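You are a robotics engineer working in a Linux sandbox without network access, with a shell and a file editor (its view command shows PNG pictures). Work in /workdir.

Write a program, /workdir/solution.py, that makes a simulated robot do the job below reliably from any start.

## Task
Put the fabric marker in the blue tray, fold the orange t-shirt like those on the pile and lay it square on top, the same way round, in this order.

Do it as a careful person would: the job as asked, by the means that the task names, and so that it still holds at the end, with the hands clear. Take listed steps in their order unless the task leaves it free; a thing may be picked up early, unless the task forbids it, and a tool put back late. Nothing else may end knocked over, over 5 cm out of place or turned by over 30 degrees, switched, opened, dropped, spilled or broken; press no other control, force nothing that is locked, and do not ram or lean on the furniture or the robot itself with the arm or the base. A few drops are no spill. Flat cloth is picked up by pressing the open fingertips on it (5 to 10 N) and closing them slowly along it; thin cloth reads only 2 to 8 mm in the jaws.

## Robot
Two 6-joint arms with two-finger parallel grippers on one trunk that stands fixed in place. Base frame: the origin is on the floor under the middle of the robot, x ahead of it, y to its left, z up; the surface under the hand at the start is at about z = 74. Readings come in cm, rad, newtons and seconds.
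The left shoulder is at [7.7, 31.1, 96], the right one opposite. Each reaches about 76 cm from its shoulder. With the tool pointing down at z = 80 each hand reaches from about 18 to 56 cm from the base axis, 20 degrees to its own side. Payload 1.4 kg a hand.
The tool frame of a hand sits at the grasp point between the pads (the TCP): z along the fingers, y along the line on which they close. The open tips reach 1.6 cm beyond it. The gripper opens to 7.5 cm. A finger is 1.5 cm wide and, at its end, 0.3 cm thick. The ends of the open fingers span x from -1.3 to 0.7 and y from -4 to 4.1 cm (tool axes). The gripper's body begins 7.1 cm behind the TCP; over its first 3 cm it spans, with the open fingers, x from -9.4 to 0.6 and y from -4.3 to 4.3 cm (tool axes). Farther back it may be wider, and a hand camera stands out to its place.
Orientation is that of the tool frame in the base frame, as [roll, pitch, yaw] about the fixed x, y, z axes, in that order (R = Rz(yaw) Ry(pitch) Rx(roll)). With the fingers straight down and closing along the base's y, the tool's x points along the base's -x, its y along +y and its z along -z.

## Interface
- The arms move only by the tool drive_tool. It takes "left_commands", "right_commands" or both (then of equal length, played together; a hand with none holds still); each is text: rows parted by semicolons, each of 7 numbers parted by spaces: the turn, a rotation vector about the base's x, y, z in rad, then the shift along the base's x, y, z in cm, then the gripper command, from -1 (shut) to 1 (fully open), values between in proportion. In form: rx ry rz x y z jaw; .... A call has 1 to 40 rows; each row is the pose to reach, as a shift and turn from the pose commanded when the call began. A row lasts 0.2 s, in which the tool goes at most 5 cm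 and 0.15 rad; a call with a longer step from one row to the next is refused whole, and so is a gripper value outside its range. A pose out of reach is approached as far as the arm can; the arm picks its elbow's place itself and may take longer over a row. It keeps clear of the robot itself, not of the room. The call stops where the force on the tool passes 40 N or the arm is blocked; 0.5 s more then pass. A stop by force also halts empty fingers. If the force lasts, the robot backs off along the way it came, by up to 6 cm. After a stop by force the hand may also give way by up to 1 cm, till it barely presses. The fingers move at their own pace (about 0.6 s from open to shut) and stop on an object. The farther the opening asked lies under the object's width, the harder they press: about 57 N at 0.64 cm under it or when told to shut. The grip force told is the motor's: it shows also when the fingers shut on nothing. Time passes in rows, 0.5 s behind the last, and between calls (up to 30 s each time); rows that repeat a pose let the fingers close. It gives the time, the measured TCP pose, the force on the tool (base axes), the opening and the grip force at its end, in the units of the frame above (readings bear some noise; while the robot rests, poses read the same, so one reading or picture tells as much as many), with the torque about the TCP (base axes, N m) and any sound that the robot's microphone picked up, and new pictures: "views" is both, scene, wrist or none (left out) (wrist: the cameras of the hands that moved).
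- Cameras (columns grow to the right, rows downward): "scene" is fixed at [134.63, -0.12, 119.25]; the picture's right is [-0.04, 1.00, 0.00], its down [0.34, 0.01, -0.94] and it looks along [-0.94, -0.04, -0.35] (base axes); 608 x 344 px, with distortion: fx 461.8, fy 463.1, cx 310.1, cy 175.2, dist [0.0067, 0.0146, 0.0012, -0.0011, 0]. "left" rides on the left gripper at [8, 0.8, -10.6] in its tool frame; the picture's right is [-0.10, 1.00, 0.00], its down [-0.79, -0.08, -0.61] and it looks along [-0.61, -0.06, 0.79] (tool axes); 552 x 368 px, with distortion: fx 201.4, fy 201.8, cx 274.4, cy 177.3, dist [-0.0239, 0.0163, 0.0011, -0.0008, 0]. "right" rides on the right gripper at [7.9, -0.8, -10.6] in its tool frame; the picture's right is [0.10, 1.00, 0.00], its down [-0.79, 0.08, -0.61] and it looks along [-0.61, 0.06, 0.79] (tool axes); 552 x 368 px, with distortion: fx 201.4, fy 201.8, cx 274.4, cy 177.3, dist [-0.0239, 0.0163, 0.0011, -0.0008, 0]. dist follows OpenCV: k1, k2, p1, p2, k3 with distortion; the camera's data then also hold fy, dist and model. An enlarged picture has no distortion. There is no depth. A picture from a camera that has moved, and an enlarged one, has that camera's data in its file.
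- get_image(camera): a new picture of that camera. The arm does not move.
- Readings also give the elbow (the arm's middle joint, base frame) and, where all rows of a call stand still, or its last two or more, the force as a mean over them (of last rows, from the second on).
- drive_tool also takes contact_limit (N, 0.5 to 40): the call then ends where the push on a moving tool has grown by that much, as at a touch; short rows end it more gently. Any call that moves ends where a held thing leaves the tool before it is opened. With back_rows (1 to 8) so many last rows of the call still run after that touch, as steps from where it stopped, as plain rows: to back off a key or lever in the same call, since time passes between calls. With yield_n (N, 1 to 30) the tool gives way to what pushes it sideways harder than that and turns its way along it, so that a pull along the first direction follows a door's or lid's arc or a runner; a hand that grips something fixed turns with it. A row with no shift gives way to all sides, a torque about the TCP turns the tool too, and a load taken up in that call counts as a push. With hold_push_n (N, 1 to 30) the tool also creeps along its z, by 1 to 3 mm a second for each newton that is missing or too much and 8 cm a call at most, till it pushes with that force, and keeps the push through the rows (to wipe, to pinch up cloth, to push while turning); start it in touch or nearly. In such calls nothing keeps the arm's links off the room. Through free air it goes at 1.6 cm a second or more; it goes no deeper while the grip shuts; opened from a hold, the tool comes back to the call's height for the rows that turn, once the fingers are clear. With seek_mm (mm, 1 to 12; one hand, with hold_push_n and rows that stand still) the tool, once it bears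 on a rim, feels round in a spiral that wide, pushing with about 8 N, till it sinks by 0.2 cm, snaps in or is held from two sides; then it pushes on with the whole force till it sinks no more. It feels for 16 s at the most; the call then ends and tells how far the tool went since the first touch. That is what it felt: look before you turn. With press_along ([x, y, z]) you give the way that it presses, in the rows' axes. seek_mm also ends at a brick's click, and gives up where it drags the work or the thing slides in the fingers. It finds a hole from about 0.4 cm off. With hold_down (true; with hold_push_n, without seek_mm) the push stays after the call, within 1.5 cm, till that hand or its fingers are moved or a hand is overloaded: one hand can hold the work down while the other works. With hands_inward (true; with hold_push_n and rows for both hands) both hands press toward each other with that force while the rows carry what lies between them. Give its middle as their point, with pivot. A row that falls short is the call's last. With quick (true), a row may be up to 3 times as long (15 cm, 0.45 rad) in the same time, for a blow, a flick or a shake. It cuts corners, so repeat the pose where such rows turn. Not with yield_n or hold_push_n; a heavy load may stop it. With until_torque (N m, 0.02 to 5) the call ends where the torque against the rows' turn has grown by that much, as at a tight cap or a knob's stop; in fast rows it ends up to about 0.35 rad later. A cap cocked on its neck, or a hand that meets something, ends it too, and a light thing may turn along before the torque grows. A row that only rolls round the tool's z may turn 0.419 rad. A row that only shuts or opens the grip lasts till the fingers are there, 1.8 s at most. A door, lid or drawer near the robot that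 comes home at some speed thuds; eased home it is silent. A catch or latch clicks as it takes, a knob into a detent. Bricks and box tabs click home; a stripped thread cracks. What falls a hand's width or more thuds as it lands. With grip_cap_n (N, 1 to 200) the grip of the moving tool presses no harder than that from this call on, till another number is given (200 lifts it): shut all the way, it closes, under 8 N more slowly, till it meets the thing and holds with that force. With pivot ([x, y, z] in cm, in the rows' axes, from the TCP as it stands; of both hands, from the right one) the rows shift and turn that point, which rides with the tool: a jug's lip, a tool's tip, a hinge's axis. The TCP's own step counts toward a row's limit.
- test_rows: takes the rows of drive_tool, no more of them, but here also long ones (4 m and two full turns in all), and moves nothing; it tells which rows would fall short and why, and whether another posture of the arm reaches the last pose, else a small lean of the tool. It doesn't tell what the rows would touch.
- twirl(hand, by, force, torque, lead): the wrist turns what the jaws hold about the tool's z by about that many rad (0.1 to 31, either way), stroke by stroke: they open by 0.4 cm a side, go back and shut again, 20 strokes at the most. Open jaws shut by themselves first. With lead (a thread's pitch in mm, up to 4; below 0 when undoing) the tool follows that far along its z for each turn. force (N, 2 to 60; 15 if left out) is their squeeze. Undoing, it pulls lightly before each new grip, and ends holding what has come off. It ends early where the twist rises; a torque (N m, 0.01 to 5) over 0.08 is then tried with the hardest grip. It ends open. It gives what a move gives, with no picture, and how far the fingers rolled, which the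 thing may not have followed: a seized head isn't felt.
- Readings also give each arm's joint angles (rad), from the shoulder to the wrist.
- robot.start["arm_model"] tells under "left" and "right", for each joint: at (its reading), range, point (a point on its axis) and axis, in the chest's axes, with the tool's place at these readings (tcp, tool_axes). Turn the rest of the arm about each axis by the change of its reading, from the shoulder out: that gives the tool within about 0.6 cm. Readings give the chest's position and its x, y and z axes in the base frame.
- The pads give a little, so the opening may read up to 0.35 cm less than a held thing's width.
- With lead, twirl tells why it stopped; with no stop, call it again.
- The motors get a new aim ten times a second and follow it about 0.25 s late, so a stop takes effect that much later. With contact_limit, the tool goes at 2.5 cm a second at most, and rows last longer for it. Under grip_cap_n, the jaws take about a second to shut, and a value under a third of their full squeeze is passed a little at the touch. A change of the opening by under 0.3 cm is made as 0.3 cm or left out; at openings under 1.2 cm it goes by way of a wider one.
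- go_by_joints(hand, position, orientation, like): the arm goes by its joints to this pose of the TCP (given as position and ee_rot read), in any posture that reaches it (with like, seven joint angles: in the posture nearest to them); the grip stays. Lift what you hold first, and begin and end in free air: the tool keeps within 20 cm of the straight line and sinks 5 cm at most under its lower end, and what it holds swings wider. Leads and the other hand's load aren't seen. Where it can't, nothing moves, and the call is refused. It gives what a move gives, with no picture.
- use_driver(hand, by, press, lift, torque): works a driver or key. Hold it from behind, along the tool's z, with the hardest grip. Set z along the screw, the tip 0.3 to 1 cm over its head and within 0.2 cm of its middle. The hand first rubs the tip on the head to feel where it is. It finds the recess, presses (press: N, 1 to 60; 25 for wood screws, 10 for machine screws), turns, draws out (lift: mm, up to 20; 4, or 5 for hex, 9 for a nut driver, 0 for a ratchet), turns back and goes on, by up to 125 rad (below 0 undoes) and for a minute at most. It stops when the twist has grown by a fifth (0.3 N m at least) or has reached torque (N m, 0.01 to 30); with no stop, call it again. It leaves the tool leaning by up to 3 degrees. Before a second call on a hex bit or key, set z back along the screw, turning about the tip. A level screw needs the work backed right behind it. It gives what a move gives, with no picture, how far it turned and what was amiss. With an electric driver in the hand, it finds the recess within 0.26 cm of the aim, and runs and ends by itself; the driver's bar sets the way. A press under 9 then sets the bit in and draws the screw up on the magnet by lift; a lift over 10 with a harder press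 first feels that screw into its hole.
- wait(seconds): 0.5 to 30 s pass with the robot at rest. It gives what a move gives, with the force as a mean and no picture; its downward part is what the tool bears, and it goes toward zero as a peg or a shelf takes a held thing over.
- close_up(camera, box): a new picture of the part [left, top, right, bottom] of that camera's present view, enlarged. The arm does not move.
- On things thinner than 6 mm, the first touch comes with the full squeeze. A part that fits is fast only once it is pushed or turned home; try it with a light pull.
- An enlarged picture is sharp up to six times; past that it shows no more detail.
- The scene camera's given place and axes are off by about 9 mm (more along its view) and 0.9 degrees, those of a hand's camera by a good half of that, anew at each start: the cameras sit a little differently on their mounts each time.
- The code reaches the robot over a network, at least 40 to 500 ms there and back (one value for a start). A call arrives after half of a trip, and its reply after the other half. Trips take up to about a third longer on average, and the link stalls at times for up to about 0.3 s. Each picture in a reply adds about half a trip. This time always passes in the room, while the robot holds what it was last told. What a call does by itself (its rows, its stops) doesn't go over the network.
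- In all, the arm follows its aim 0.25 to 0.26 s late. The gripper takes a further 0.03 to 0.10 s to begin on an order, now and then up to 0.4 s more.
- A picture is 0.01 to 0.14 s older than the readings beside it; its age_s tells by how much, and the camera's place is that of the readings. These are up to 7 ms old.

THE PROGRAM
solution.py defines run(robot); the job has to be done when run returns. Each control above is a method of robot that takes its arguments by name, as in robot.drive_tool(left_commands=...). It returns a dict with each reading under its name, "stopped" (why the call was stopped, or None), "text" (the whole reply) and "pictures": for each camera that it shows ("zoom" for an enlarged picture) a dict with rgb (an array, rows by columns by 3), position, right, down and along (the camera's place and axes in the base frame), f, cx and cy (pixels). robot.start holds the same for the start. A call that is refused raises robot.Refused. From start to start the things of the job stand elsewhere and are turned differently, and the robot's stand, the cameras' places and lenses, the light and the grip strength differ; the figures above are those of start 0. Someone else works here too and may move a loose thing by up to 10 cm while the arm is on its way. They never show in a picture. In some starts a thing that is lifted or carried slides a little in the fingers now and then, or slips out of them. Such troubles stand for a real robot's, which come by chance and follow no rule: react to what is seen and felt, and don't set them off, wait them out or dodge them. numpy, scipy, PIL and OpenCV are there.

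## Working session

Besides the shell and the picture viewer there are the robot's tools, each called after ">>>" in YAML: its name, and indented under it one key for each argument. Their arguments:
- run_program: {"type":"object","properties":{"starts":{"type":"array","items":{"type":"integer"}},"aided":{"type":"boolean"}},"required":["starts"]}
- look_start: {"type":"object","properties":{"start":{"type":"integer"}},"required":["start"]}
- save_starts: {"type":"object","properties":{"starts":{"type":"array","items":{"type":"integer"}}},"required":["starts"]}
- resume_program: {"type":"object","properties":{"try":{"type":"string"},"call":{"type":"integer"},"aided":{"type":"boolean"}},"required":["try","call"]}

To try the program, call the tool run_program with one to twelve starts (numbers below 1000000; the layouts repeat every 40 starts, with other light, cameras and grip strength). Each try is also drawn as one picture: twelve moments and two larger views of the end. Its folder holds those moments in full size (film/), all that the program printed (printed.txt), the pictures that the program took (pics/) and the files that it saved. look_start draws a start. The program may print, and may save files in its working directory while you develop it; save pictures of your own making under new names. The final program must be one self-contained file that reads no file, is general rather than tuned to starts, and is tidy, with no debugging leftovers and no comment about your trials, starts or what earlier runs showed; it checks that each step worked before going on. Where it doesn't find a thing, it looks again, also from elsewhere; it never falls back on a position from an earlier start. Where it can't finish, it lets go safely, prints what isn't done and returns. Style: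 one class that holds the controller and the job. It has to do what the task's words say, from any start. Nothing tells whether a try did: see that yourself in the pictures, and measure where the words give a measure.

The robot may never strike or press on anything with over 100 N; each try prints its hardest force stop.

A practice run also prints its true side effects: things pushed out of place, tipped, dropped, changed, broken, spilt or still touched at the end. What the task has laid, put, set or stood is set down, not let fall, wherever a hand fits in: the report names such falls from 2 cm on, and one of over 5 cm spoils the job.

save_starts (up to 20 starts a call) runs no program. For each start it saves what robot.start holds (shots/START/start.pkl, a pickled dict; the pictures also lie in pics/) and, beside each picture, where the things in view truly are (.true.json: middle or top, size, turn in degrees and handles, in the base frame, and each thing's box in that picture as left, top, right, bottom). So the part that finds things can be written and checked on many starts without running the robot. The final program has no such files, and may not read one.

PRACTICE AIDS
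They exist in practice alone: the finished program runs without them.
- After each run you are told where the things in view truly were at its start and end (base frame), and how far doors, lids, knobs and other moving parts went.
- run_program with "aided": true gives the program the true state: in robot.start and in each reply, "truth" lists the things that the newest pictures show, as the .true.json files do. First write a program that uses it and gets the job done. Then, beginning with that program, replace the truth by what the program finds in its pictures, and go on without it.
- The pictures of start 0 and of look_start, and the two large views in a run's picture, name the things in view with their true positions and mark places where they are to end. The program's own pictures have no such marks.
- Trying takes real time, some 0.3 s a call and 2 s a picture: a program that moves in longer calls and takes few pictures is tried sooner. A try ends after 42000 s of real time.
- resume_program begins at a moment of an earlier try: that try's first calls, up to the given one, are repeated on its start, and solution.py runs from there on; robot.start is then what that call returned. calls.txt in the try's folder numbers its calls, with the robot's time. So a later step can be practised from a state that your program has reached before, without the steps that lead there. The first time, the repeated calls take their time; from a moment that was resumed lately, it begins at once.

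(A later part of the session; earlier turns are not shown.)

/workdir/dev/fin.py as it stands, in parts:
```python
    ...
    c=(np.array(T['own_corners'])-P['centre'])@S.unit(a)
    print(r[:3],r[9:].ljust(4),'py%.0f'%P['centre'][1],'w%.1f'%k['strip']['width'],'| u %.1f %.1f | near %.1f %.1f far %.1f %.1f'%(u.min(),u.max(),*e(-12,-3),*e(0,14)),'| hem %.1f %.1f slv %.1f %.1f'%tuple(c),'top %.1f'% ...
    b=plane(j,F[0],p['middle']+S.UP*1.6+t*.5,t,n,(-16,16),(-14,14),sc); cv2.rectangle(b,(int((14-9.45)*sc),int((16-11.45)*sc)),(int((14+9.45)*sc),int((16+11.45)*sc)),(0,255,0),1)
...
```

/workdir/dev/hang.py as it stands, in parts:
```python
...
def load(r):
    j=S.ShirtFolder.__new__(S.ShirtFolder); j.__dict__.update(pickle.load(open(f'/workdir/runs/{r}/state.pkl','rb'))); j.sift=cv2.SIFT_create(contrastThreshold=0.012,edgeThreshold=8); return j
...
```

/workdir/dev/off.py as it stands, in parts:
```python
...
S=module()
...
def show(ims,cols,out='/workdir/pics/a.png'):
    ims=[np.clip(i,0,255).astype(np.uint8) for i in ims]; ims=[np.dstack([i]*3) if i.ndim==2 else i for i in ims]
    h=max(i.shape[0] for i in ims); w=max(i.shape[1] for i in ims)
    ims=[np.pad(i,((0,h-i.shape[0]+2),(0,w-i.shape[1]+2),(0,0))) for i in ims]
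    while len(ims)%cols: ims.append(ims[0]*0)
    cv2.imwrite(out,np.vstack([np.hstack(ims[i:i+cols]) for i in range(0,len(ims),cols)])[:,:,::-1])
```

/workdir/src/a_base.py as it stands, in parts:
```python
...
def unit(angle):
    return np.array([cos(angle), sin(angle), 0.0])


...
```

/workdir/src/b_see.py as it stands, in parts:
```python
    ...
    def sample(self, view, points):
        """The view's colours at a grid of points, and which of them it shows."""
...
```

View /workdir/pics/a.png

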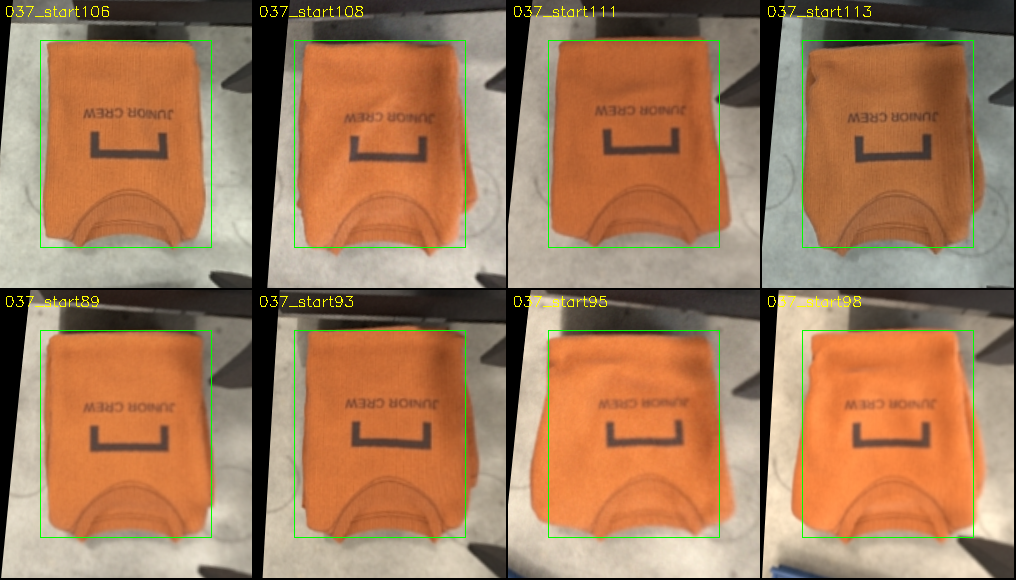

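View /workdir/pics/b.png

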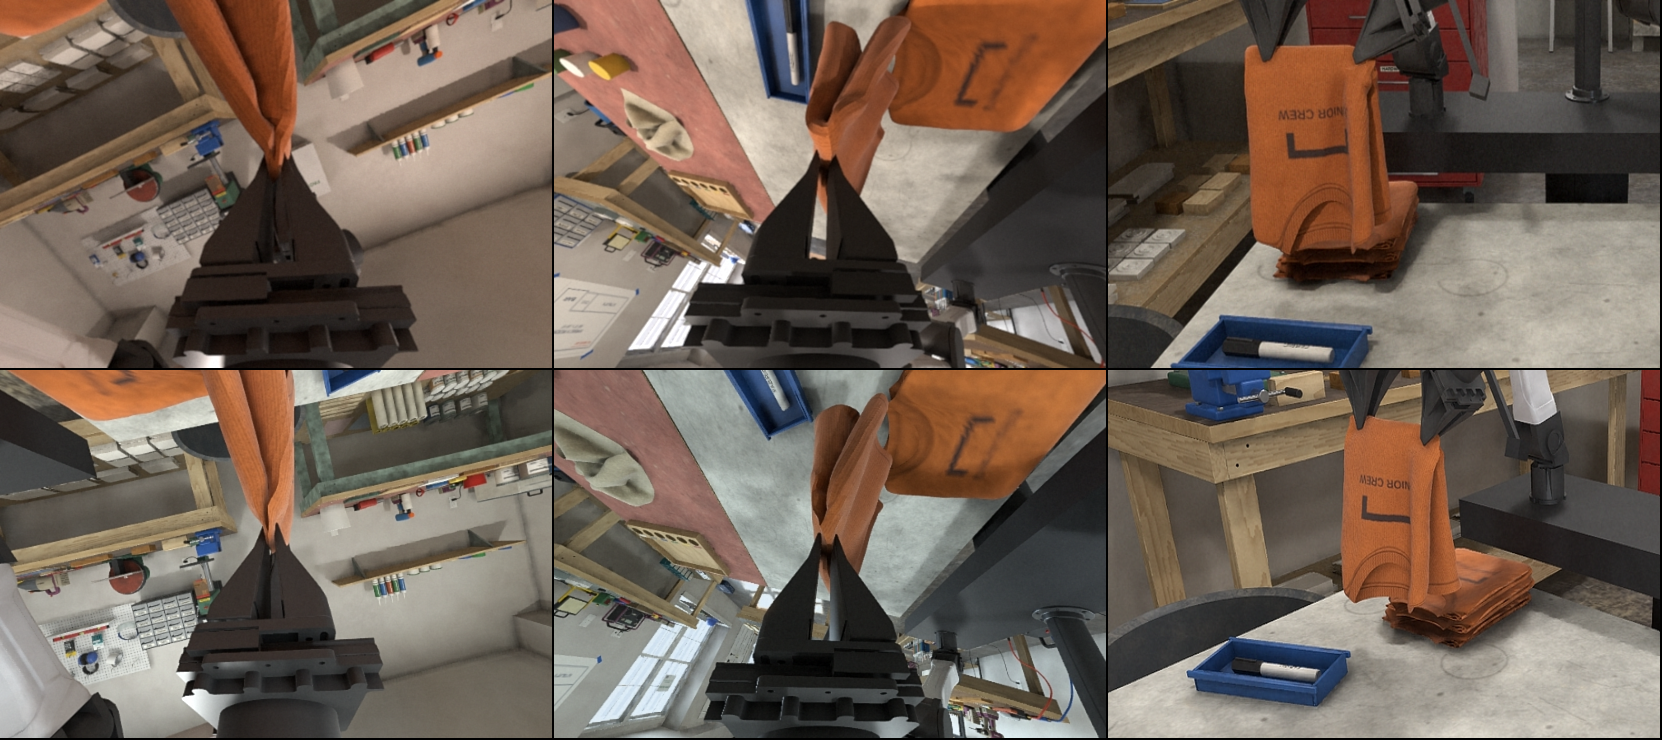

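```bash
cd /workdir/dev; export OMP_NUM_THREADS=1 OPENBLAS_NUM_THREADS=1; for r in 037_start95 029_start95 037_start89; do echo $r; grep -n "shirt {\|pile {\|grip_fold\|pinch\|press\|edges\|fold_sides" ../runs/$r/out.txt | cut -c1-210 | head -20; done; python3 - <<'E'
import pickle,cv2,numpy as np,sys
sys.path.insert(0,'/workdir/dev')
from off import show,S
from hang import load
ims=[]
for r in ('037_start95','029_start95','037_start98','037_start106'):
    j=load(r); k=j.keep; s=k['strip']; t=S.unit(s['angle']); n=S.unit(s['angle']+np.pi/2); sc=9
    A,B=np.meshgrid(np.arange(-3,47,1/sc),np.arange(-13,13,1/sc),indexing='ij')
    for v in k['stripviews']:
        ims.append(j.sample(v,s['hem']+A[...,None]*t+B[...,None]*n+S.UP*.4)[0])
show(ims,8,'/workdir/pics/b.png')
E
```

```text
037_start95
7:  > shirt {'hem': [20.23, -0.66, 74.23], 'angle': 0.06, 'length': 43.72, 'half_span': 25.33}
8:  > pile {'middle': [31.42, -31.48, 79.6], 'angle': 0.11, 'length': 21.35, 'width': 18.18}
44:grip_fold_line:1191 t=105.1 real=290 | l [61.1 9.3 83.3] d[ 0.3 -0.3 -0.2] a3 w3.19 Fz0 | r [25.7 -3.9 82.9] d[-0.2 -0.3 -0.1] a0 w3.82 Fz1
48:grip_fold_line:1204 t=113.8 real=323 | l [60.7 9.5 76.6] d[-0.1 -0.1 0.2] a0 w3.19 Fz0 | r [22.2 7.1 76.9] d[ 0.1 -0. -0.1] a0 w3.82 Fz-0
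49:pinch:1151 t=115.0 real=327 | l [60.4 9.6 76.3] d[-0.3 -0. -0.1] a1 w3.19 Fz0 | r [22.2 7.1 76.9] d[ 0.1 -0. -0.1] a0 w3.82 Fz1
50:press:1145 t=124.8 real=729 | l [60.5 9.8 74.1] d[-0.3 0.2 0. ] a0 w0.34 Fz13 | r [22. 6.9 74.3] d[-0.2 -0.2 -0.4] a0 w0.36 Fz9
51:pinch:1158 t=126.8 real=803 | l [60.9 9.6 75.3] d[0.1 0. 0.3] a1 w0.32 Fz-1 | r [21.8 7. 75.3] d[-0.3 -0.1 -0.3] a0 w0.36 Fz-1
52:grip_fold_line:1210 t=128.6 real=854 | l [60.2 9.8 77.5] d[-0.5 0.2 -1.5] a0 w0.32 Fz-1 | r [22.2 4.6 78.8] d[-0.1 -0.1 -0.4] a0 w0.36 Fz-1
53:fold_sides:1237 t=132.9 real=967 | l [ 52.2 23.6 107.2] d[-0.3 -0.2 -0.9] a16 w0.32 Fz1 | r [ 22.1 -1.7 106.4] d[ 0.5 0.4 -0. ] a32 w0.36 Fz-1
54:fold_sides:1239 t=136.5 real=1039 | l [65.1 7.5 88.7] d[-0.8 -0.4 -1.2] a27 w0.32 Fz-0 | r [ 35.7 -17.7 88.3] d[ 0.6 0.5 -0. ] a3 w0.36 Fz-0
55:fold_sides:1240 t=140.3 real=1129 | l [54.1 21.2 77.1] d[ 0.4 -1.1 1.8] a3 w0.32 Fz6 | r [24.1 -4.8 75.5] d[0.2 0.1 0.2] a0 w0.36 Fz1
63:  > edges [(2, -7.8, 8.8), (10, -8.5, 8.2), (21, -9.2, 9.1), (30, -9.6, 9.5), (38, -9.4, 9.9)]
65:pinch:1151 t=163.2 real=1210 | l [39.2 7.1 76.8] d[ 0.1 0. -0.1] a0 w5.21 Fz-0 | r [46.9 -1.6 76.7] d[-0.1 -0.3 -0.2] a0 w5.17 Fz0
66:press:1145 t=173.2 real=1574 | l [38.6 7.5 74.3] d[-0.5 0.3 -0.2] a1 w0.78 Fz10 | r [47.1 -1.2 74.5] d[ 0. 0.1 -0.1] a0 w0.87 Fz10
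67:pinch:1158 t=175.6 real=1691 | l [38.9 7.2 75.4] d[-0.2 0.1 -0.1] a1 w0.46 Fz-0 | r [47. -1. 75.4] d[-0. 0.3 -0.1] a0 w0.55 Fz-1
029_start95
7:  > shirt {'hem': [20.32, -0.8, 74.23], 'angle': 0.07, 'length': 43.63, 'half_span': 25.23}
8:  > pile {'middle': [31.33, -31.55, 79.6], 'angle': 0.11, 'length': 21.55, 'width': 18.13}
44:grip_fold_line:1191 t=106.2 real=312 | l [61.3 9.3 84.5] d[ 0.5 -0.4 1.1] a4 w3.19 Fz-0 | r [25.7 -3.9 82.8] d[-0.2 -0.2 -0.2] a1 w3.82 Fz1
48:grip_fold_line:1204 t=114.9 real=340 | l [60.5 9.6 76.4] d[-0.2 -0.1 0. ] a1 w3.19 Fz1 | r [22.2 7.1 76.9] d[ 0. -0. -0.1] a0 w3.82 Fz1
49:pinch:1151 t=116.0 real=343 | l [60.5 9.6 76.5] d[-0.2 -0. 0. ] a1 w3.19 Fz-0 | r [22.3 7.2 76.9] d[ 0.1 0.1 -0.1] a0 w3.82 Fz1
50:press:1145 t=125.9 real=787 | l [60.5 9.8 74.2] d[-0.2 0.1 0.1] a1 w0.36 Fz12 | r [22. 6.8 74.4] d[-0.1 -0.3 -0.3] a1 w0.40 Fz9
51:pinch:1158 t=128.0 real=853 | l [60.4 9.8 75. ] d[-0.3 0.1 0. ] a2 w0.36 Fz-1 | r [22. 7. 75.3] d[-0.2 -0.1 -0.3] a0 w0.40 Fz-1
52:grip_fold_line:1210 t=129.9 real=905 | l [60.5 9.8 78. ] d[-0.2 0.2 -1. ] a0 w0.36 Fz-0 | r [22.3 4.5 78.8] d[-0. -0.1 -0.4] a0 w0.38 Fz0
53:fold_sides:1237 t=134.0 real=1000 | l [ 52.4 23.2 106.4] d[-0.3 -0.4 -1.7] a15 w0.34 Fz-2 | r [ 22.3 -1.9 106. ] d[ 0.5 0.5 -0.1] a32 w0.38 Fz-1
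54:fold_sides:1239 t=137.5 real=1078 | l [65. 7.5 88.1] d[-1. -0.3 -2. ] a26 w0.34 Fz-0 | r [ 35.9 -17.7 88.2] d[0.7 0.5 0. ] a3 w0.36 Fz1
55:fold_sides:1240 t=141.9 real=1200 | l [54.6 20.5 78. ] d[ 1. -1.9 2.7] a5 w0.36 Fz10 | r [24.3 -5.1 75.4] d[0.1 0.1 0.1] a0 w0.36 Fz1
63:  > edges [(2, -7.4, 9.0), (10, -8.1, 8.3), (21, -8.7, 8.9), (30, -9.4, 9.3), (38, -9.4, 9.9)]
65:pinch:1151 t=164.5 real=1318 | l [39.2 6.7 76.9] d[ 0.1 0.1 -0. ] a0 w5.17 Fz0 | r [46.5 -1.3 76.6] d[-0.3 -0.1 -0.3] a1 w5.07 Fz0
66:press:1145 t=174.4 real=1830 | l [38.7 6.8 74.4] d[-0.3 0.1 -0.2] a1 w0.89 Fz10 | r [46.9 -1. 74.5] d[ 0.1 0.1 -0. ] a0 w0.86 Fz10
67:pinch:1158 t=176.4 real=1948 | l [39. 6.6 75.4] d[-0.1 -0. -0.1] a1 w0.82 Fz-2 | r [46.8 -1. 75.3] d[ 0.1 0.1 -0.2] a0 w0.53 Fz-1
037_start89
7:  > shirt {'hem': [20.2, -1.22, 74.23], 'angle': 0.07, 'length': 43.98, 'half_span': 25.48}
8:  > pile {'middle': [31.22, -33.33, 79.6], 'angle': 0.07, 'length': 21.49, 'width': 18.09}
44:grip_fold_line:1191 t=91.6 real=250 | l [60.7 9.4 82.5] d[-0.3 0.1 -0.9] a1 w3.24 Fz-0 | r [25.1 -4.7 82.7] d[-0.7 -0.4 -0.3] a1 w3.75 Fz0
47:grip_fold_line:1204 t=94.6 real=262 | l [60.9 9.2 76.6] d[-0.1 -0.1 0.1] a0 w3.24 Fz0 | r [22.1 6.6 77.2] d[0. 0.1 0.2] a0 w3.75 Fz1
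48:pinch:1151 t=95.4 real=264 | l [60.9 9.2 76.5] d[-0.1 -0.1 0.1] a0 w3.24 Fz0 | r [22.1 6.6 77.2] d[0.1 0.1 0.2] a0 w3.75 Fz0
49:press:1145 t=105.2 real=698 | l [61. 9.3 74. ] d[-0. 0. -0.1] a0 w0.32 Fz11 | r [22. 6.9 74.8] d[-0. 0.3 0.1] a1 w0.32 Fz11
50:pinch:1158 t=106.9 real=763 | l [60.9 9.4 75. ] d[-0.1 0.2 -0.1] a1 w0.32 Fz-0 | r [21.9 6.6 75.4] d[-0.2 0.1 -0.3] a1 w0.32 Fz-0
51:grip_fold_line:1210 t=108.3 real=805 | l [60.6 9.4 78.1] d[-0.4 0.1 -0.9] a1 w0.32 Fz-0 | r [22.2 4. 78.6] d[ 0. -0. -0.6] a0 w0.32 Fz-1
52:fold_sides:1237 t=112.0 real=909 | l [ 52.1 24. 107.5] d[-0.4 -0.2 -0.7] a11 w0.32 Fz2 | r [ 21.6 -1.7 106.3] d[ 0.2 0.4 -0.2] a33 w0.30 Fz-2
53:fold_sides:1239 t=115.2 real=978 | l [65.5 7.8 89.9] d[-0.6 -0.1 0.1] a22 w0.32 Fz1 | r [ 35.5 -17.9 88. ] d[ 0.5 0.4 -0.2] a5 w0.30 Fz-0
54:fold_sides:1240 t=118.5 real=1068 | l [53.6 21.9 74.7] d[-0.3 -0.5 -0.6] a1 w0.32 Fz1 | r [24.4 -4.5 75.5] d[0.6 0.5 0.2] a1 w0.30 Fz1
62:  > edges [(2, -8.7, 9.8), (10, -8.4, 8.4), (21, -8.7, 8.5), (30, -8.1, 8.7), (38, -7.6, 8.5)]
64:pinch:1151 t=137.6 real=1149 | l [39.3 6.6 76.9] d[-0.2 0. -0. ] a0 w4.92 Fz-0 | r [46.6 -1.2 77.3] d[-0.1 0. 0.4] a0 w4.92 Fz0
65:press:1145 t=147.2 real=1538 | l [39.4 6.6 74.4] d[-0.1 0. -0.2] a1 w0.53 Fz10 | r [46.9 -0.9 74.6] d[0.2 0.3 0.1] a1 w0.83 Fz12
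66:pinch:1158 t=148.9 real=1632 | l [39.7 6.6 75.4] d[ 0.2 0. -0.1] a0 w0.53 Fz-0 | r [46.8 -0.9 75.3] d[ 0.1 0.3 -0.2] a0 w0.78 Fz-1
```

View /workdir/pics/b.png

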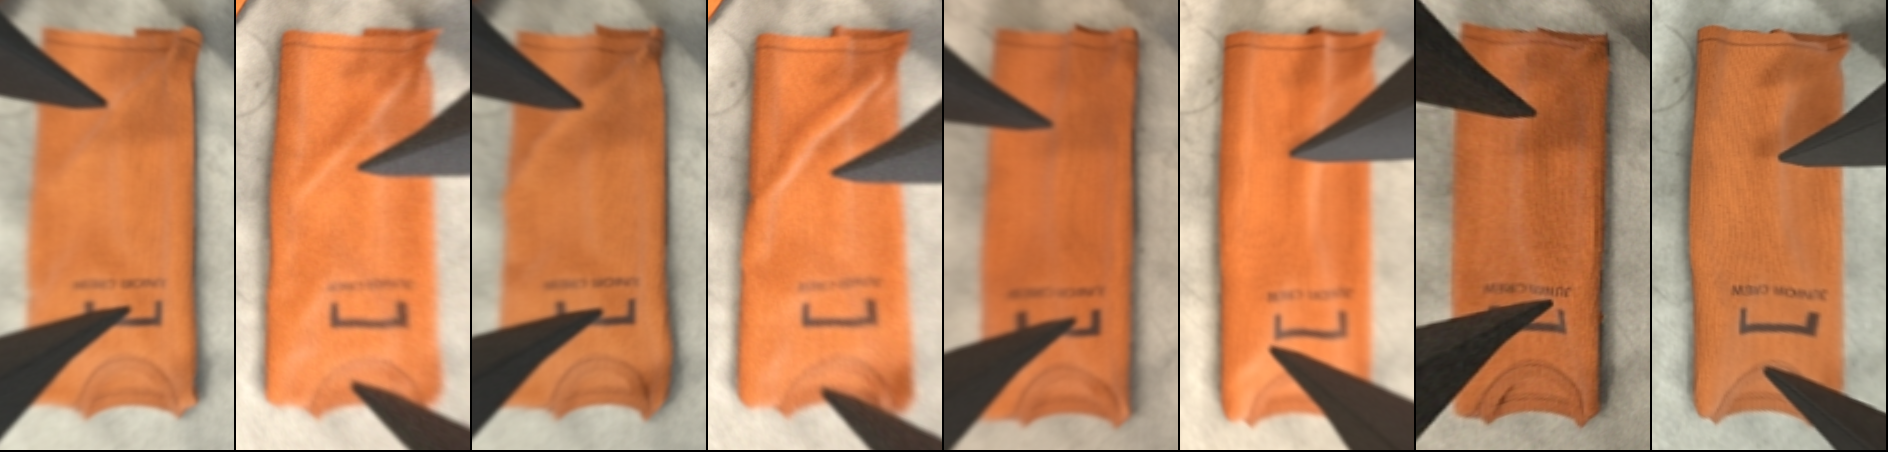

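```bash
cd /workdir/dev; cat > trk.py <<'E'
import glob,re,sys,os,numpy as np
np.set_printoptions(precision=1,suppress=True,linewidth=220,sign=' ',floatmode='fixed')
for d in sorted(sum((glob.glob(f'/workdir/runs/{a}*') for a in sys.argv[1:]),[])):
    L=open(d+'/out.txt').read().split('\n'); F=[l for l in L if l.startswith('fold_sides')][-3:]
    if len(F)<3: continue
    D=np.array([[[float(x) for x in m.split()] for m in re.findall(r'd\[([^\]]*)\]',l)] for l in F])
    e=[l for l in L if 'edges' in l]
    if not e: continue
    e=np.array(eval(e[0].split('edges')[1]))
    print(os.path.basename(d)[:3],os.path.basename(d)[9:].ljust(4),'L',D[:,0].ravel(),'Rz',D[:,1,2],'w',(e[:,2]-e[:,1])[[0,2,-1]])
E
python3 trk.py 026 029 037
```

```text
026 1000 L [-0.5 -0.4 -0.6 -0.8 -0.3 -0.3 -0.6 -0.6 -0.3] Rz [-0.1 -0.1  0.4] w [ 17.9  17.5  16.7]
026 1007 L [ 1.2 -0.8 -0.1 -0.8 -0.3 -1.2 -0.3 -0.5 -0.2] Rz [-0.3 -0.3  0.3] w [ 20.2  16.7  15.8]
026 1016 L [-0.4 -0.2 -1.1 -0.6 -0.4 -0.2 -0.5 -0.5 -0.4] Rz [-0.3 -0.1  0.0] w [ 18.2  17.1  16.7]
026 14   L [-0.4 -0.4 -0.6 -0.5 -0.4 -0.0 -0.5 -0.4 -0.4] Rz [-0.2 -0.3  0.1] w [ 16.6  16.8  16.7]
026 16   L [-0.3 -0.0 -0.7 -0.9 -0.3 -0.1 -0.5 -0.5 -0.5] Rz [-0.2 -0.2  0.2] w [ 17.6  17.4  16.9]
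026 21   L [-0.4 -0.2 -0.9 -0.6 -0.4 -1.0 -0.6 -0.4 -0.6] Rz [-0.2 -0.1  0.0] w [ 16.8  16.9  16.3]
026 22   L [-0.3 -0.0 -0.6 -0.5 -0.2 -0.7 -0.3 -0.5 -0.3] Rz [-0.1 -0.5  0.0] w [ 16.8  17.0  16.3]
026 23   L [-0.4 -0.2 -0.6 -0.5 -0.2 -0.7 -0.3 -0.4 -0.4] Rz [-0.1 -0.0  0.2] w [ 16.4  17.3  16.6]
026 26   L [-0.3 -0.4 -0.9 -0.5 -0.3 -0.2 -0.4 -0.6 -0.3] Rz [-0.0 -0.1  0.2] w [ 17.4  17.5  16.6]
026 27   L [-0.3 -0.0 -0.8 -0.4 -0.3  0.4 -0.0 -0.6 -0.1] Rz [-0.1 -0.0  0.2] w [ 17.0  16.8  16.3]
026 28   L [-0.3 -0.3 -0.8 -0.4 -0.3 -0.0 -0.6 -0.2 -0.5] Rz [-0.1 -0.1  0.1] w [ 17.2  17.4  16.8]
026 29   L [-0.4 -0.2 -1.1 -0.7 -0.3  0.4 -0.4 -0.4 -0.3] Rz [-0.2 -0.4  0.1] w [ 18.0  17.5  17.0]
029 100  L [-0.3 -0.2 -0.6 -0.5 -0.5 -0.5 -0.2 -0.4 -0.5] Rz [-0.1 -0.5 -0.0] w [ 16.2  17.2  16.1]
029 102  L [-0.3 -0.3 -0.8 -0.7 -0.4 -1.1 -0.4 -0.6 -0.3] Rz [-0.1 -0.3  0.1] w [ 15.6  16.5  16.3]
029 103  L [-0.3 -0.1 -0.6 -0.3 -0.3  0.3 -0.5 -0.4 -0.4] Rz [-0.1 -0.3  0.1] w [ 16.9  16.6  17.1]
029 92   L [-0.4 -0.4 -0.8 -0.4 -0.2  0.2 -0.5 -0.4 -0.2] Rz [-0.3 -0.5  0.1] w [ 16.7  16.6  16.3]
029 93   L [-0.6 -0.2 -0.7 -0.6 -0.3 -0.9 -0.3 -0.6 -0.1] Rz [-0.2 -0.2  0.1] w [ 16.8  17.2  16.1]
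029 94   L [-0.3 -0.2 -0.7 -0.5 -0.3  0.0 -0.4 -0.6 -0.3] Rz [-0.2  0.0 -0.0] w [ 15.4  16.3  15.8]
029 95   L [-0.3 -0.4 -1.7 -1.0 -0.3 -2.0  1.0 -1.9  2.7] Rz [-0.1  0.0  0.1] w [ 16.4  17.6  19.3]
029 96   L [-0.3 -0.0 -0.6 -0.4 -0.3 -0.3 -0.4 -0.6 -0.3] Rz [-0.2 -0.1 -0.0] w [ 16.5  16.8  16.3]
029 97   L [ 0.8 -0.6 -0.5 -0.9 -0.1 -1.8 -0.4 -0.6 -0.2] Rz [-0.2 -0.3  0.1] w [ 17.0  16.6  16.0]
029 98   L [-0.3 -0.5 -0.3 -0.8 -0.2 -0.5 -0.4 -0.6 -0.1] Rz [-0.2 -0.2  0.1] w [ 15.0  16.3  16.4]
029 99   L [-0.3 -0.3 -0.8 -0.1 -0.4  0.3 -0.3 -0.4 -0.2] Rz [-0.0 -0.0 -0.0] w [ 16.2  17.2  16.4]
037 106  L [-0.2 -0.1 -0.7 -0.5 -0.2  0.7 -0.4 -0.3 -0.3] Rz [-0.4 -0.1  0.0] w [ 16.9  17.0  16.5]
037 108  L [-0.3 -0.3 -0.1 -0.6 -0.2 -0.6 -0.5 -0.3 -0.4] Rz [-0.2 -0.4  0.1] w [ 17.4  17.0  16.4]
037 111  L [-0.4 -0.3 -0.9 -0.6 -0.3 -0.2 -0.5 -0.4 -0.4] Rz [-0.2 -0.2  0.0] w [ 18.4  17.0  16.4]
037 113  L [-0.3 -0.4 -0.9 -0.4 -0.5  0.2 -0.5 -0.5 -0.4] Rz [-0.4  0.0  0.1] w [ 17.0  17.0  15.7]
037 89   L [-0.4 -0.2 -0.7 -0.6 -0.1  0.1 -0.3 -0.5 -0.6] Rz [-0.2 -0.2  0.2] w [ 18.5  17.2  16.1]
037 93   L [-0.5 -0.2 -0.9 -0.5 -0.3 -0.6 -0.3 -0.6 -0.2] Rz [-0.2 -0.3  0.1] w [ 16.3  17.0  15.7]
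037 95   L [-0.3 -0.2 -0.9 -0.8 -0.4 -1.2  0.4 -1.1  1.8] Rz [-0.0 -0.0  0.2] w [ 16.6  18.3  19.3]
037 98   L [-0.4 -0.5 -1.0 -1.1 -0.1 -0.5 -0.4 -0.5 -0.4] Rz [ 0.1 -0.1  0.1] w [ 16.8  16.8  15.9]
```

```bash
cd /workdir/dev; grep -h "fold_sides\|let_go" ../runs/022_start15/out.txt | cut -c1-200; sed -n 53,62p ../runs/037_start95/out.txt | cut -c1-200;  python3 - <<'E'
import pickle,cv2,numpy as np,sys,glob
sys.path.insert(0,'/workdir/dev')
from off import show,S
from hang import load
k=load('029_start95').keep; k2=load('029_start94').keep
print(k['shots'].keys()); print(sorted(glob.glob('/workdir/runs/029_start95/film/*')))
ims=[k['shots'][3]['rgb'],k2['shots'][3]['rgb']]+[cv2.imread(f)[...,::-1] for f in sorted(glob.glob('/workdir/runs/029_start95/film/*'))[7:9]]+[cv2.imread(f)[...,::-1] for f in sorted(glob.glob('/workdir/runs/037_start95/film/*'))[6:8]]
show(ims,3,'/workdir/pics/b.png')
for r in ('029_start95','037_start95','029_start94','029_start93'):
    j=load(r); print(r,(j.arm_error['left']*S.ERROR_SPREAD).round(3),j.mount_shift['left'])
E
```

```text
fold_sides:1103 t=96.6 real=292 | l [61.2 10.5 83.5] d[ 0.2 -0.1 0.1] a2 w3.20 Fz-0 | r [26. -3. 83.] d[-0.2 -0.2 -0. ] a0 w3.84 Fz0
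fold_sides:1114 t=102.6 real=312 | l [60.8 10.6 76.4] d[-0.2 -0. 0. ] a0 w3.20 Fz0 | r [22.3 7.8 77.1] d[-0.1 -0.1 0.1] a0 w3.84 Fz1
fold_sides:1120 t=117.0 real=954 | l [60.9 10.6 78.6] d[-0.1 0.1 -0.4] a1 w0.32 Fz-0 | r [22.8 5.4 78.7] d[ 0.2 0.1 -0.5] a0 w0.39 Fz-1
fold_sides:1136 t=120.8 real=1086 | l [ 52.1 23. 107.4] d[-0.7 -0.5 -1.4] a16 w0.32 Fz-3 | r [ 22.5 -2.1 106.9] d[ 0.6 0.5 -0.2] a33 w0.25 Fz-2
fold_sides:1138 t=124.2 real=1193 | l [65.3 7.4 91.6] d[-0.7 -0.5 0.6] a30 w0.32 Fz0 | r [ 35.7 -17.8 89.2] d[ 0.6 0.4 -0.2] a4 w0.25 Fz-0
fold_sides:1139 t=127.9 real=1347 | l [52.7 22.3 74.9] d[-0.8 -0.5 -0.4] a2 w0.32 Fz-0 | r [24.1 -3.9 75.4] d[0.5 0.6 0.1] a2 w0.25 Fz1
let_go:1089 t=129.8 real=1404 | l [52.5 23.8 84.2] d[ 0.1 -0.1 -0.1] a0 w2.53 Fz-1 | r [22.6 -3.3 84.2] d[ 0.1 0. -0.1] a0 w2.46 Fz-1
let_go:1089 t=170.3 real=2560 | l [ 23.1 -25.4 89.9] d[-0.6 0.2 -1. ] a0 w2.23 Fz-1 | r [ 25.4 -39.1 91. ] d[ 0.4 -0.2 0.1] a1 w2.23 Fz-2
fold_sides:1237 t=132.9 real=967 | l [ 52.2 23.6 107.2] d[-0.3 -0.2 -0.9] a16 w0.32 Fz1 | r [ 22.1 -1.7 106.4] d[ 0.5 0.4 -0. ] a32 w0.36 Fz-1
fold_sides:1239 t=136.5 real=1039 | l [65.1 7.5 88.7] d[-0.8 -0.4 -1.2] a27 w0.32 Fz-0 | r [ 35.7 -17.7 88.3] d[ 0.6 0.5 -0. ] a3 w0.36 Fz-0
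fold_sides:1240 t=140.3 real=1129 | l [54.1 21.2 77.1] d[ 0.4 -1.1 1.8] a3 w0.32 Fz6 | r [24.1 -4.8 75.5] d[0.2 0.1 0.2] a0 w0.36 Fz1
let_go:1177 t=142.5 real=1163 | l [52.9 23.1 84.2] d[ 0.1 -0.3 -0.1] a1 w2.51 Fz-1 | r [23.1 -3.6 84. ] d[ 0.1 0.2 -0.3] a0 w2.45 Fz-2
look_at_strip:1265 t=146.8 real=1171 | l [30.5 15.6 96.1] d[ 0.2 -0.1 0.1] a0 w7.41 Fz-1 | r [ 32.6 -22.4 97.4] d[ 0.1 0. -0.2] a6 w7.47 Fz1
  > sight right 0.1
look_at_strip:1268 t=154.5 real=1188 | l [30.5 15.6 96.1] d[ 0.2 -0.1 0.1] a0 w7.41 Fz-1 | r [ 52.3 -10.4 96.1] d[ 0. -0.1 0.1] a14 w7.47 Fz-1
  > sight left 0.1
  > sight right None
  > evenly folded strip {'hem': [27.95, -11.23, 74.45], 'angle': 0.76, 'length': 42.76, 'width': 18.96}
dict_keys([3, 6, 7])
['/workdir/runs/029_start95/film/00_0s.png', '/workdir/runs/029_start95/film/01_14s.png', '/workdir/runs/029_start95/film/02_39s.png', '/workdir/runs/029_start95/film/03_52s.png', '/workdir/runs/029_start95/film/04_71s.png', '/workdir/runs/029_start95/film/05_86s.png', '/workdir/runs/029_start95/film/06_106s.png', '/workdir/runs/029_start95/film/07_126s.png', '/workdir/runs/029_start95/film/08_156s.png', '/workdir/runs/029_start95/film/09_174s.png', '/workdir/runs/029_start95/film/10_210s.png', '/workdir/runs/029_start95/film/11_216s.png']
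029_start95 [ 0.    0.   -0.   -0.07  0.01 -0.12  0.17  0.06 -0.41 -0.01 -0.01 -0.   -1.2  -0.06 -0.26  0.   -0.02  1.06] [-0.35  0.48  0.34]
037_start95 [-0.    0.   -0.   -0.08  0.01 -0.12  0.15  0.02 -0.51 -0.01 -0.01 -0.   -1.2   0.   -0.35  0.   -0.02  1.08] [-0.34  0.52  0.33]
029_start94 [-0.01  0.    0.   -0.01  0.04  0.    0.19  0.02 -0.11  0.01  0.   -0.   -0.5  -0.33 -0.06 -0.   -0.01  1.  ] [-0.04  0.03  0.33]
029_start93 [-0.01  0.    0.    0.05  0.02 -0.05  0.28  0.06 -0.18 -0.    0.   -0.   -0.07 -0.08  0.14  0.   -0.01  1.01] [-0.25 -0.31 -0.03]
```

View /workdir/pics/b.png

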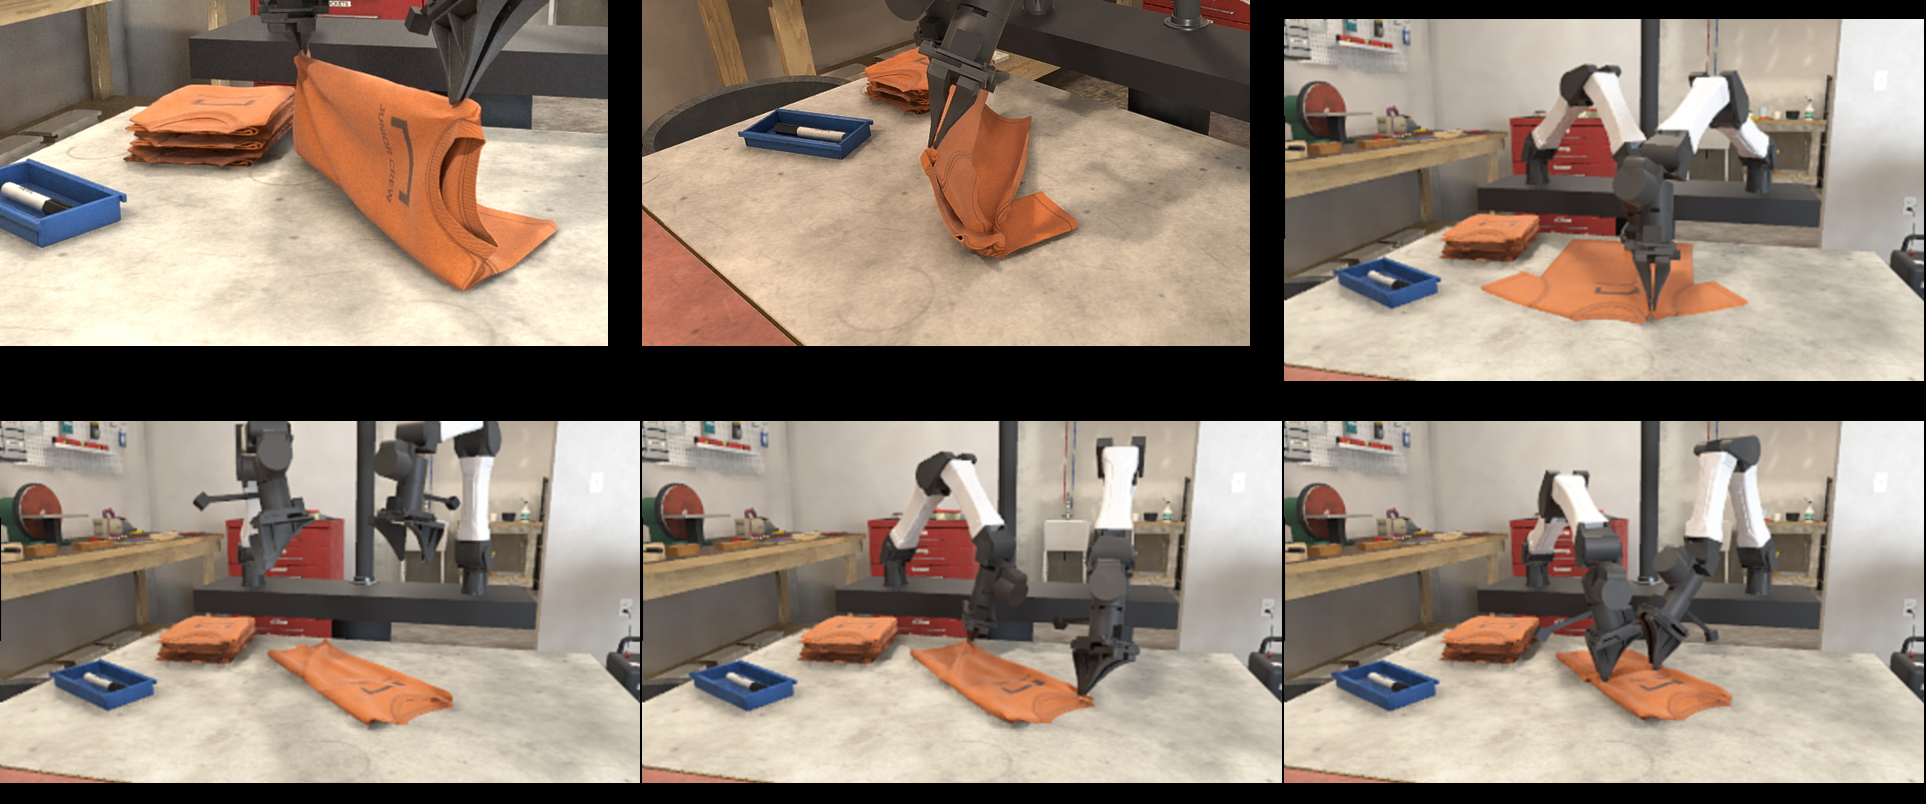

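```bash
cd /workdir/dev; export OMP_NUM_THREADS=1 OPENBLAS_NUM_THREADS=1; python3 - <<'E'
s=open('fin.py').read()
s=s.replace("'top %.1f'%T['top_z'],","'box %.1f %.1f'%(bx.min(),bx.max()),'top %.1f'%T['top_z'],").replace("    print(r[:3]","    bx=(np.array(T['corners'])-P['centre'])@S.unit(a)\n    print(r[:3]")
open('fin.py','w').write(s)
E
python3 fin.py 026 037 | cut -c1-190; grep -n "def fold_onto_pile" -A42 src_026/e_fold.py; grep -n "P *= *dict\|P = {" -A4 src_026/*.py | head -20
```

```text
037 106  py-38 w17.0 | u -11.3 11.4 | near -8.6 8.1 far -9.1 8.7 | hem 3.9 -4.0 slv 0.0 -6.6 box -8.8 8.0 top 84.2 None
037 108  py-29 w17.3 | u -10.8 12.3 | near -9.0 9.1 far -9.1 10.6 | hem 5.8 -5.4 slv -0.1 -7.0 box -8.4 8.5 top 83.8 None
037 111  py-37 w17.2 | u -11.8 11.4 | near -8.7 8.6 far -9.2 10.4 | hem 4.4 -6.1 slv -0.2 -4.8 box -8.9 10.8 top 83.6 None
037 113  py-30 w17.0 | u -10.9 12.4 | near -9.2 9.1 far -9.6 10.7 | hem 7.1 -4.0 slv 0.9 -5.4 box -8.8 9.2 top 83.9 None
037 89   py-33 w17.5 | u -11.4 12.0 | near -9.0 8.6 far -9.1 9.7 | hem 6.5 -4.6 slv -1.9 -7.1 box -9.1 8.6 top 83.6 None
037 93   py-32 w17.1 | u -11.8 12.0 | near -8.3 10.1 far -8.6 10.9 | hem 5.0 -3.4 slv 2.7 -5.8 box -8.1 8.9 top 84.2 None
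037 95   py-31 w19.0 | u -10.9 11.7 | near -10.0 8.9 far -11.6 10.7 | hem 6.4 -5.3 slv -1.0 -4.4 box -11.0 10.7 top 83.6 None
037 98   py-36 w17.0 | u -11.2 12.1 | near -9.2 9.1 far -10.7 10.7 | hem 7.7 -3.8 slv 2.5 -5.6 box -10.9 9.7 top 84.1 None
026 16   py-35 w17.6 | u -11.0 11.9 | near -9.5 8.4 far -10.0 9.0 | hem 4.2 -4.6 slv 0.3 -5.7 box -9.4 9.0 top 84.1 {hemlow=1.3}
026 28   py-29 w17.6 | u -11.3 11.8 | near -9.1 9.3 far -9.0 10.6 | hem 6.9 -3.7 slv 1.0 -5.6 box -9.0 9.7 top 83.8 {hemlow=1.3}
026 1007 py-37 w16.9 | u -10.9 11.9 | near -9.1 8.4 far -9.5 9.3 | hem 4.5 -7.0 slv -0.2 -6.8 box -8.0 9.3 top 84.0 {line=-1.45,drag=5.5,start=2.5,taut=1.4,hemlow=1.3}
026 1016 py-35 w17.4 | u -10.9 12.0 | near -9.8 8.2 far -10.3 8.9 | hem 3.7 -7.6 slv -1.7 -6.4 box -9.2 8.7 top 83.7 {line=-1.45,drag=5.5,start=2.5,taut=1.4,hemlow=1.3}
026 23   py-35 w17.6 | u -11.1 11.9 | near -9.4 9.0 far -9.9 9.3 | hem 2.5 -7.8 slv 3.4 -7.6 box -9.3 7.6 top 84.0 {line=-1.45,drag=5.5,start=2.5,taut=1.4,hemlow=1.3}
026 27   py-34 w16.8 | u -11.0 11.8 | near -9.2 8.6 far -9.8 9.0 | hem 4.2 -2.9 slv 0.8 -6.7 box -9.1 8.9 top 83.9 {line=-1.45,drag=5.5,start=2.5,taut=1.4,hemlow=1.3}
026 1000 py-32 w17.8 | u -10.8 12.9 | near -9.2 8.6 far -9.9 9.5 | hem 4.1 -6.2 slv -1.6 -6.2 box -9.3 9.5 top 83.6 {line=-1.45,taut=1.7,hemlow=1.6}
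026 14   py-37 w17.1 | u -11.7 11.7 | near -9.5 8.4 far -10.4 8.9 | hem 2.4 -6.7 slv -1.0 -5.3 box -8.9 8.6 top 83.6 {line=-1.45,taut=1.7,hemlow=1.6}
026 22   py-30 w17.2 | u -11.6 11.6 | near -9.1 8.7 far -10.1 9.7 | hem 4.8 -3.7 slv 5.4 -6.6 box -9.4 8.3 top 83.8 {line=-1.45,taut=1.7,hemlow=1.6}
026 26   py-38 w17.6 | u -10.8 11.9 | near -9.2 8.3 far -9.6 9.9 | hem 5.1 -4.7 slv -0.9 -6.8 box -9.4 9.1 top 83.9 {line=-1.45,taut=1.7,hemlow=1.6}
026 21   py-34 w17.2 | u -11.1 12.3 | near -9.1 8.3 far -8.8 9.2 | hem 2.1 -2.9 slv -0.2 -4.5 box -8.5 9.4 top 83.8 {line=-1.45}
026 29   py-34 w17.9 | u -11.4 12.1 | near -9.4 8.9 far -9.4 10.4 | hem 6.6 -5.8 slv -1.8 -6.2 box -8.7 10.4 top 83.5 {line=-1.45}
123:    def fold_onto_pile(self, strip):
124-        """Lift the strip by its middle, so that it hangs doubled, and lay it on the pile from the far edge."""
125-        P = self.P
126-        pile, pitches = self.pile, {"left": P["pl"], "right": P["pr"]}
127-        yaws = {"left": -pi / 2, "right": pi / 2 - P["toe"]}
128-        crease = strip["length"] / 2 + P["cross"]
129-        edges = strip["v"][abs(strip["u"] - crease) < 0.5]
130-        begin = strip["hem"] + unit(strip["angle"]) * crease + unit(strip["angle"] + pi / 2) * (edges.min() + edges.max()) / 2
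131-        spacing = np.ptp(edges) - 2 * P["inset"]
132-
133-        def pair(middle, angle, taut=P["taut"], roll=0.0):
134-            return {hand: (middle + unit(angle + pi / 2) * SIDE[hand] * (spacing + taut) / 2,
135-                           turn(unit(angle + pi / 2) * roll) @ tool(angle + yaws[hand], pitches[hand])) for hand in HANDS}
136-
137-        begin[2] = TABLE + 2 * CLOTH
138-        grips = pair(begin, strip["angle"], 0.0)
139-        self.must_move(**{hand: [(point + UP * 8 + unit(strip["angle"] + pi / 2) * SIDE[hand] * 2, axes, P["w2"])]
140-                          for hand, (point, axes) in grips.items()})
141-        self.pinch(grips, dict.fromkeys(HANDS, P["w2"]), P["f2"], dict.fromkeys(HANDS, P["least"]))
142-        hang = strip["length"] - crease + P["top"]
143-        lifted = begin + UP * (hang + 1.5)
144-        self.carry([pair(begin + (lifted - begin) * t, strip["angle"]) for t in eased(11)])
145-        toward = unit(pile["angle"])
146-        top = pile["middle"] + toward * (pile["length"] / 2 + 0.9 + P["start"]) + UP * (hang + 0.6)
147-        top += unit(pile["angle"] + pi / 2) * P["shift"]
148-        end = pile["middle"] - toward * (pile["length"] / 2 - P["end"]) + UP * P["low"]
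149-        self.carry([pair(np.r_[(lifted + (top - lifted) * t)[:2], lifted[2] + (top - lifted)[2] * min(1, 2 * t)],
150-                         strip["angle"] + wrap(pile["angle"] - strip["angle"]) * min(1, 1.3 * t)) for t in eased(17)])
151-        low, short = top - UP * P["drag"], end + toward * P["drag"] + UP * 0.4
152-        self.carry([pair(top + (low - top) * t, pile["angle"]) for t in eased(4)]
153-                   + [pair(low + (short - low) * t + (UP - toward) * P["bulge2"] * 2.83 * t * (1 - t), pile["angle"], P["taut"], P["roll"] * t)
154-                      for t in eased(P["rows2"])])
155-        self.settle(*HANDS)
156-        self.carry([pair(short + (end - short) * t, pile["angle"], P["taut"], P["roll"]) for t in eased(6)])
157-        self.let_go(2.2, toward * 0.9)
158-
159-    def look_at_pile(self):
160-        """Take the left hand away and look at the pile from above and from both sides."""
161-        middle, angle = self.pile["middle"], self.pile["angle"]
162-        self.must_move(left=[((30, 0, 100), tool(-1.0, 0.3), OPEN), self.rest_pose("left")],
163-                       right=[(np.r_[middle[:2] + [-3, -6], 99], tool(1.2, 0.1), OPEN)])
164-        views = []
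165-        for ahead, aside, height, yaw, pitch in ((0, 3, 103, 1.45, -0.22), (-1, 2, 101, -1.3, -0.3)):
src_026/e_fold.py:4:    P = dict(line=-1.0, back=12.0, knee=20.0, bulge=1.5, ratio=1.15, w1=3.2, wh=3.8, f1=8.5, taut1=1.7, lh=0.27, hemlow=1.0,
src_026/e_fold.py-5-             inset=3.3, pl=0.7, pr=0.3, w2=5.0, f2=8.5, least=0.42, cross=-0.7, taut=1.0, start=2.0, top=0.3, end=1.9,
src_026/e_fold.py-6-             bulge2=1.0, low=2.2, rows2=12, toe=0.2, roll=0.12, shift=0.6, hyaw=-0.45, hu=2.4, drag=4.0)
src_026/e_fold.py-7-
src_026/e_fold.py-8-    def pinch(self, grips, widths, push, thickness):
```

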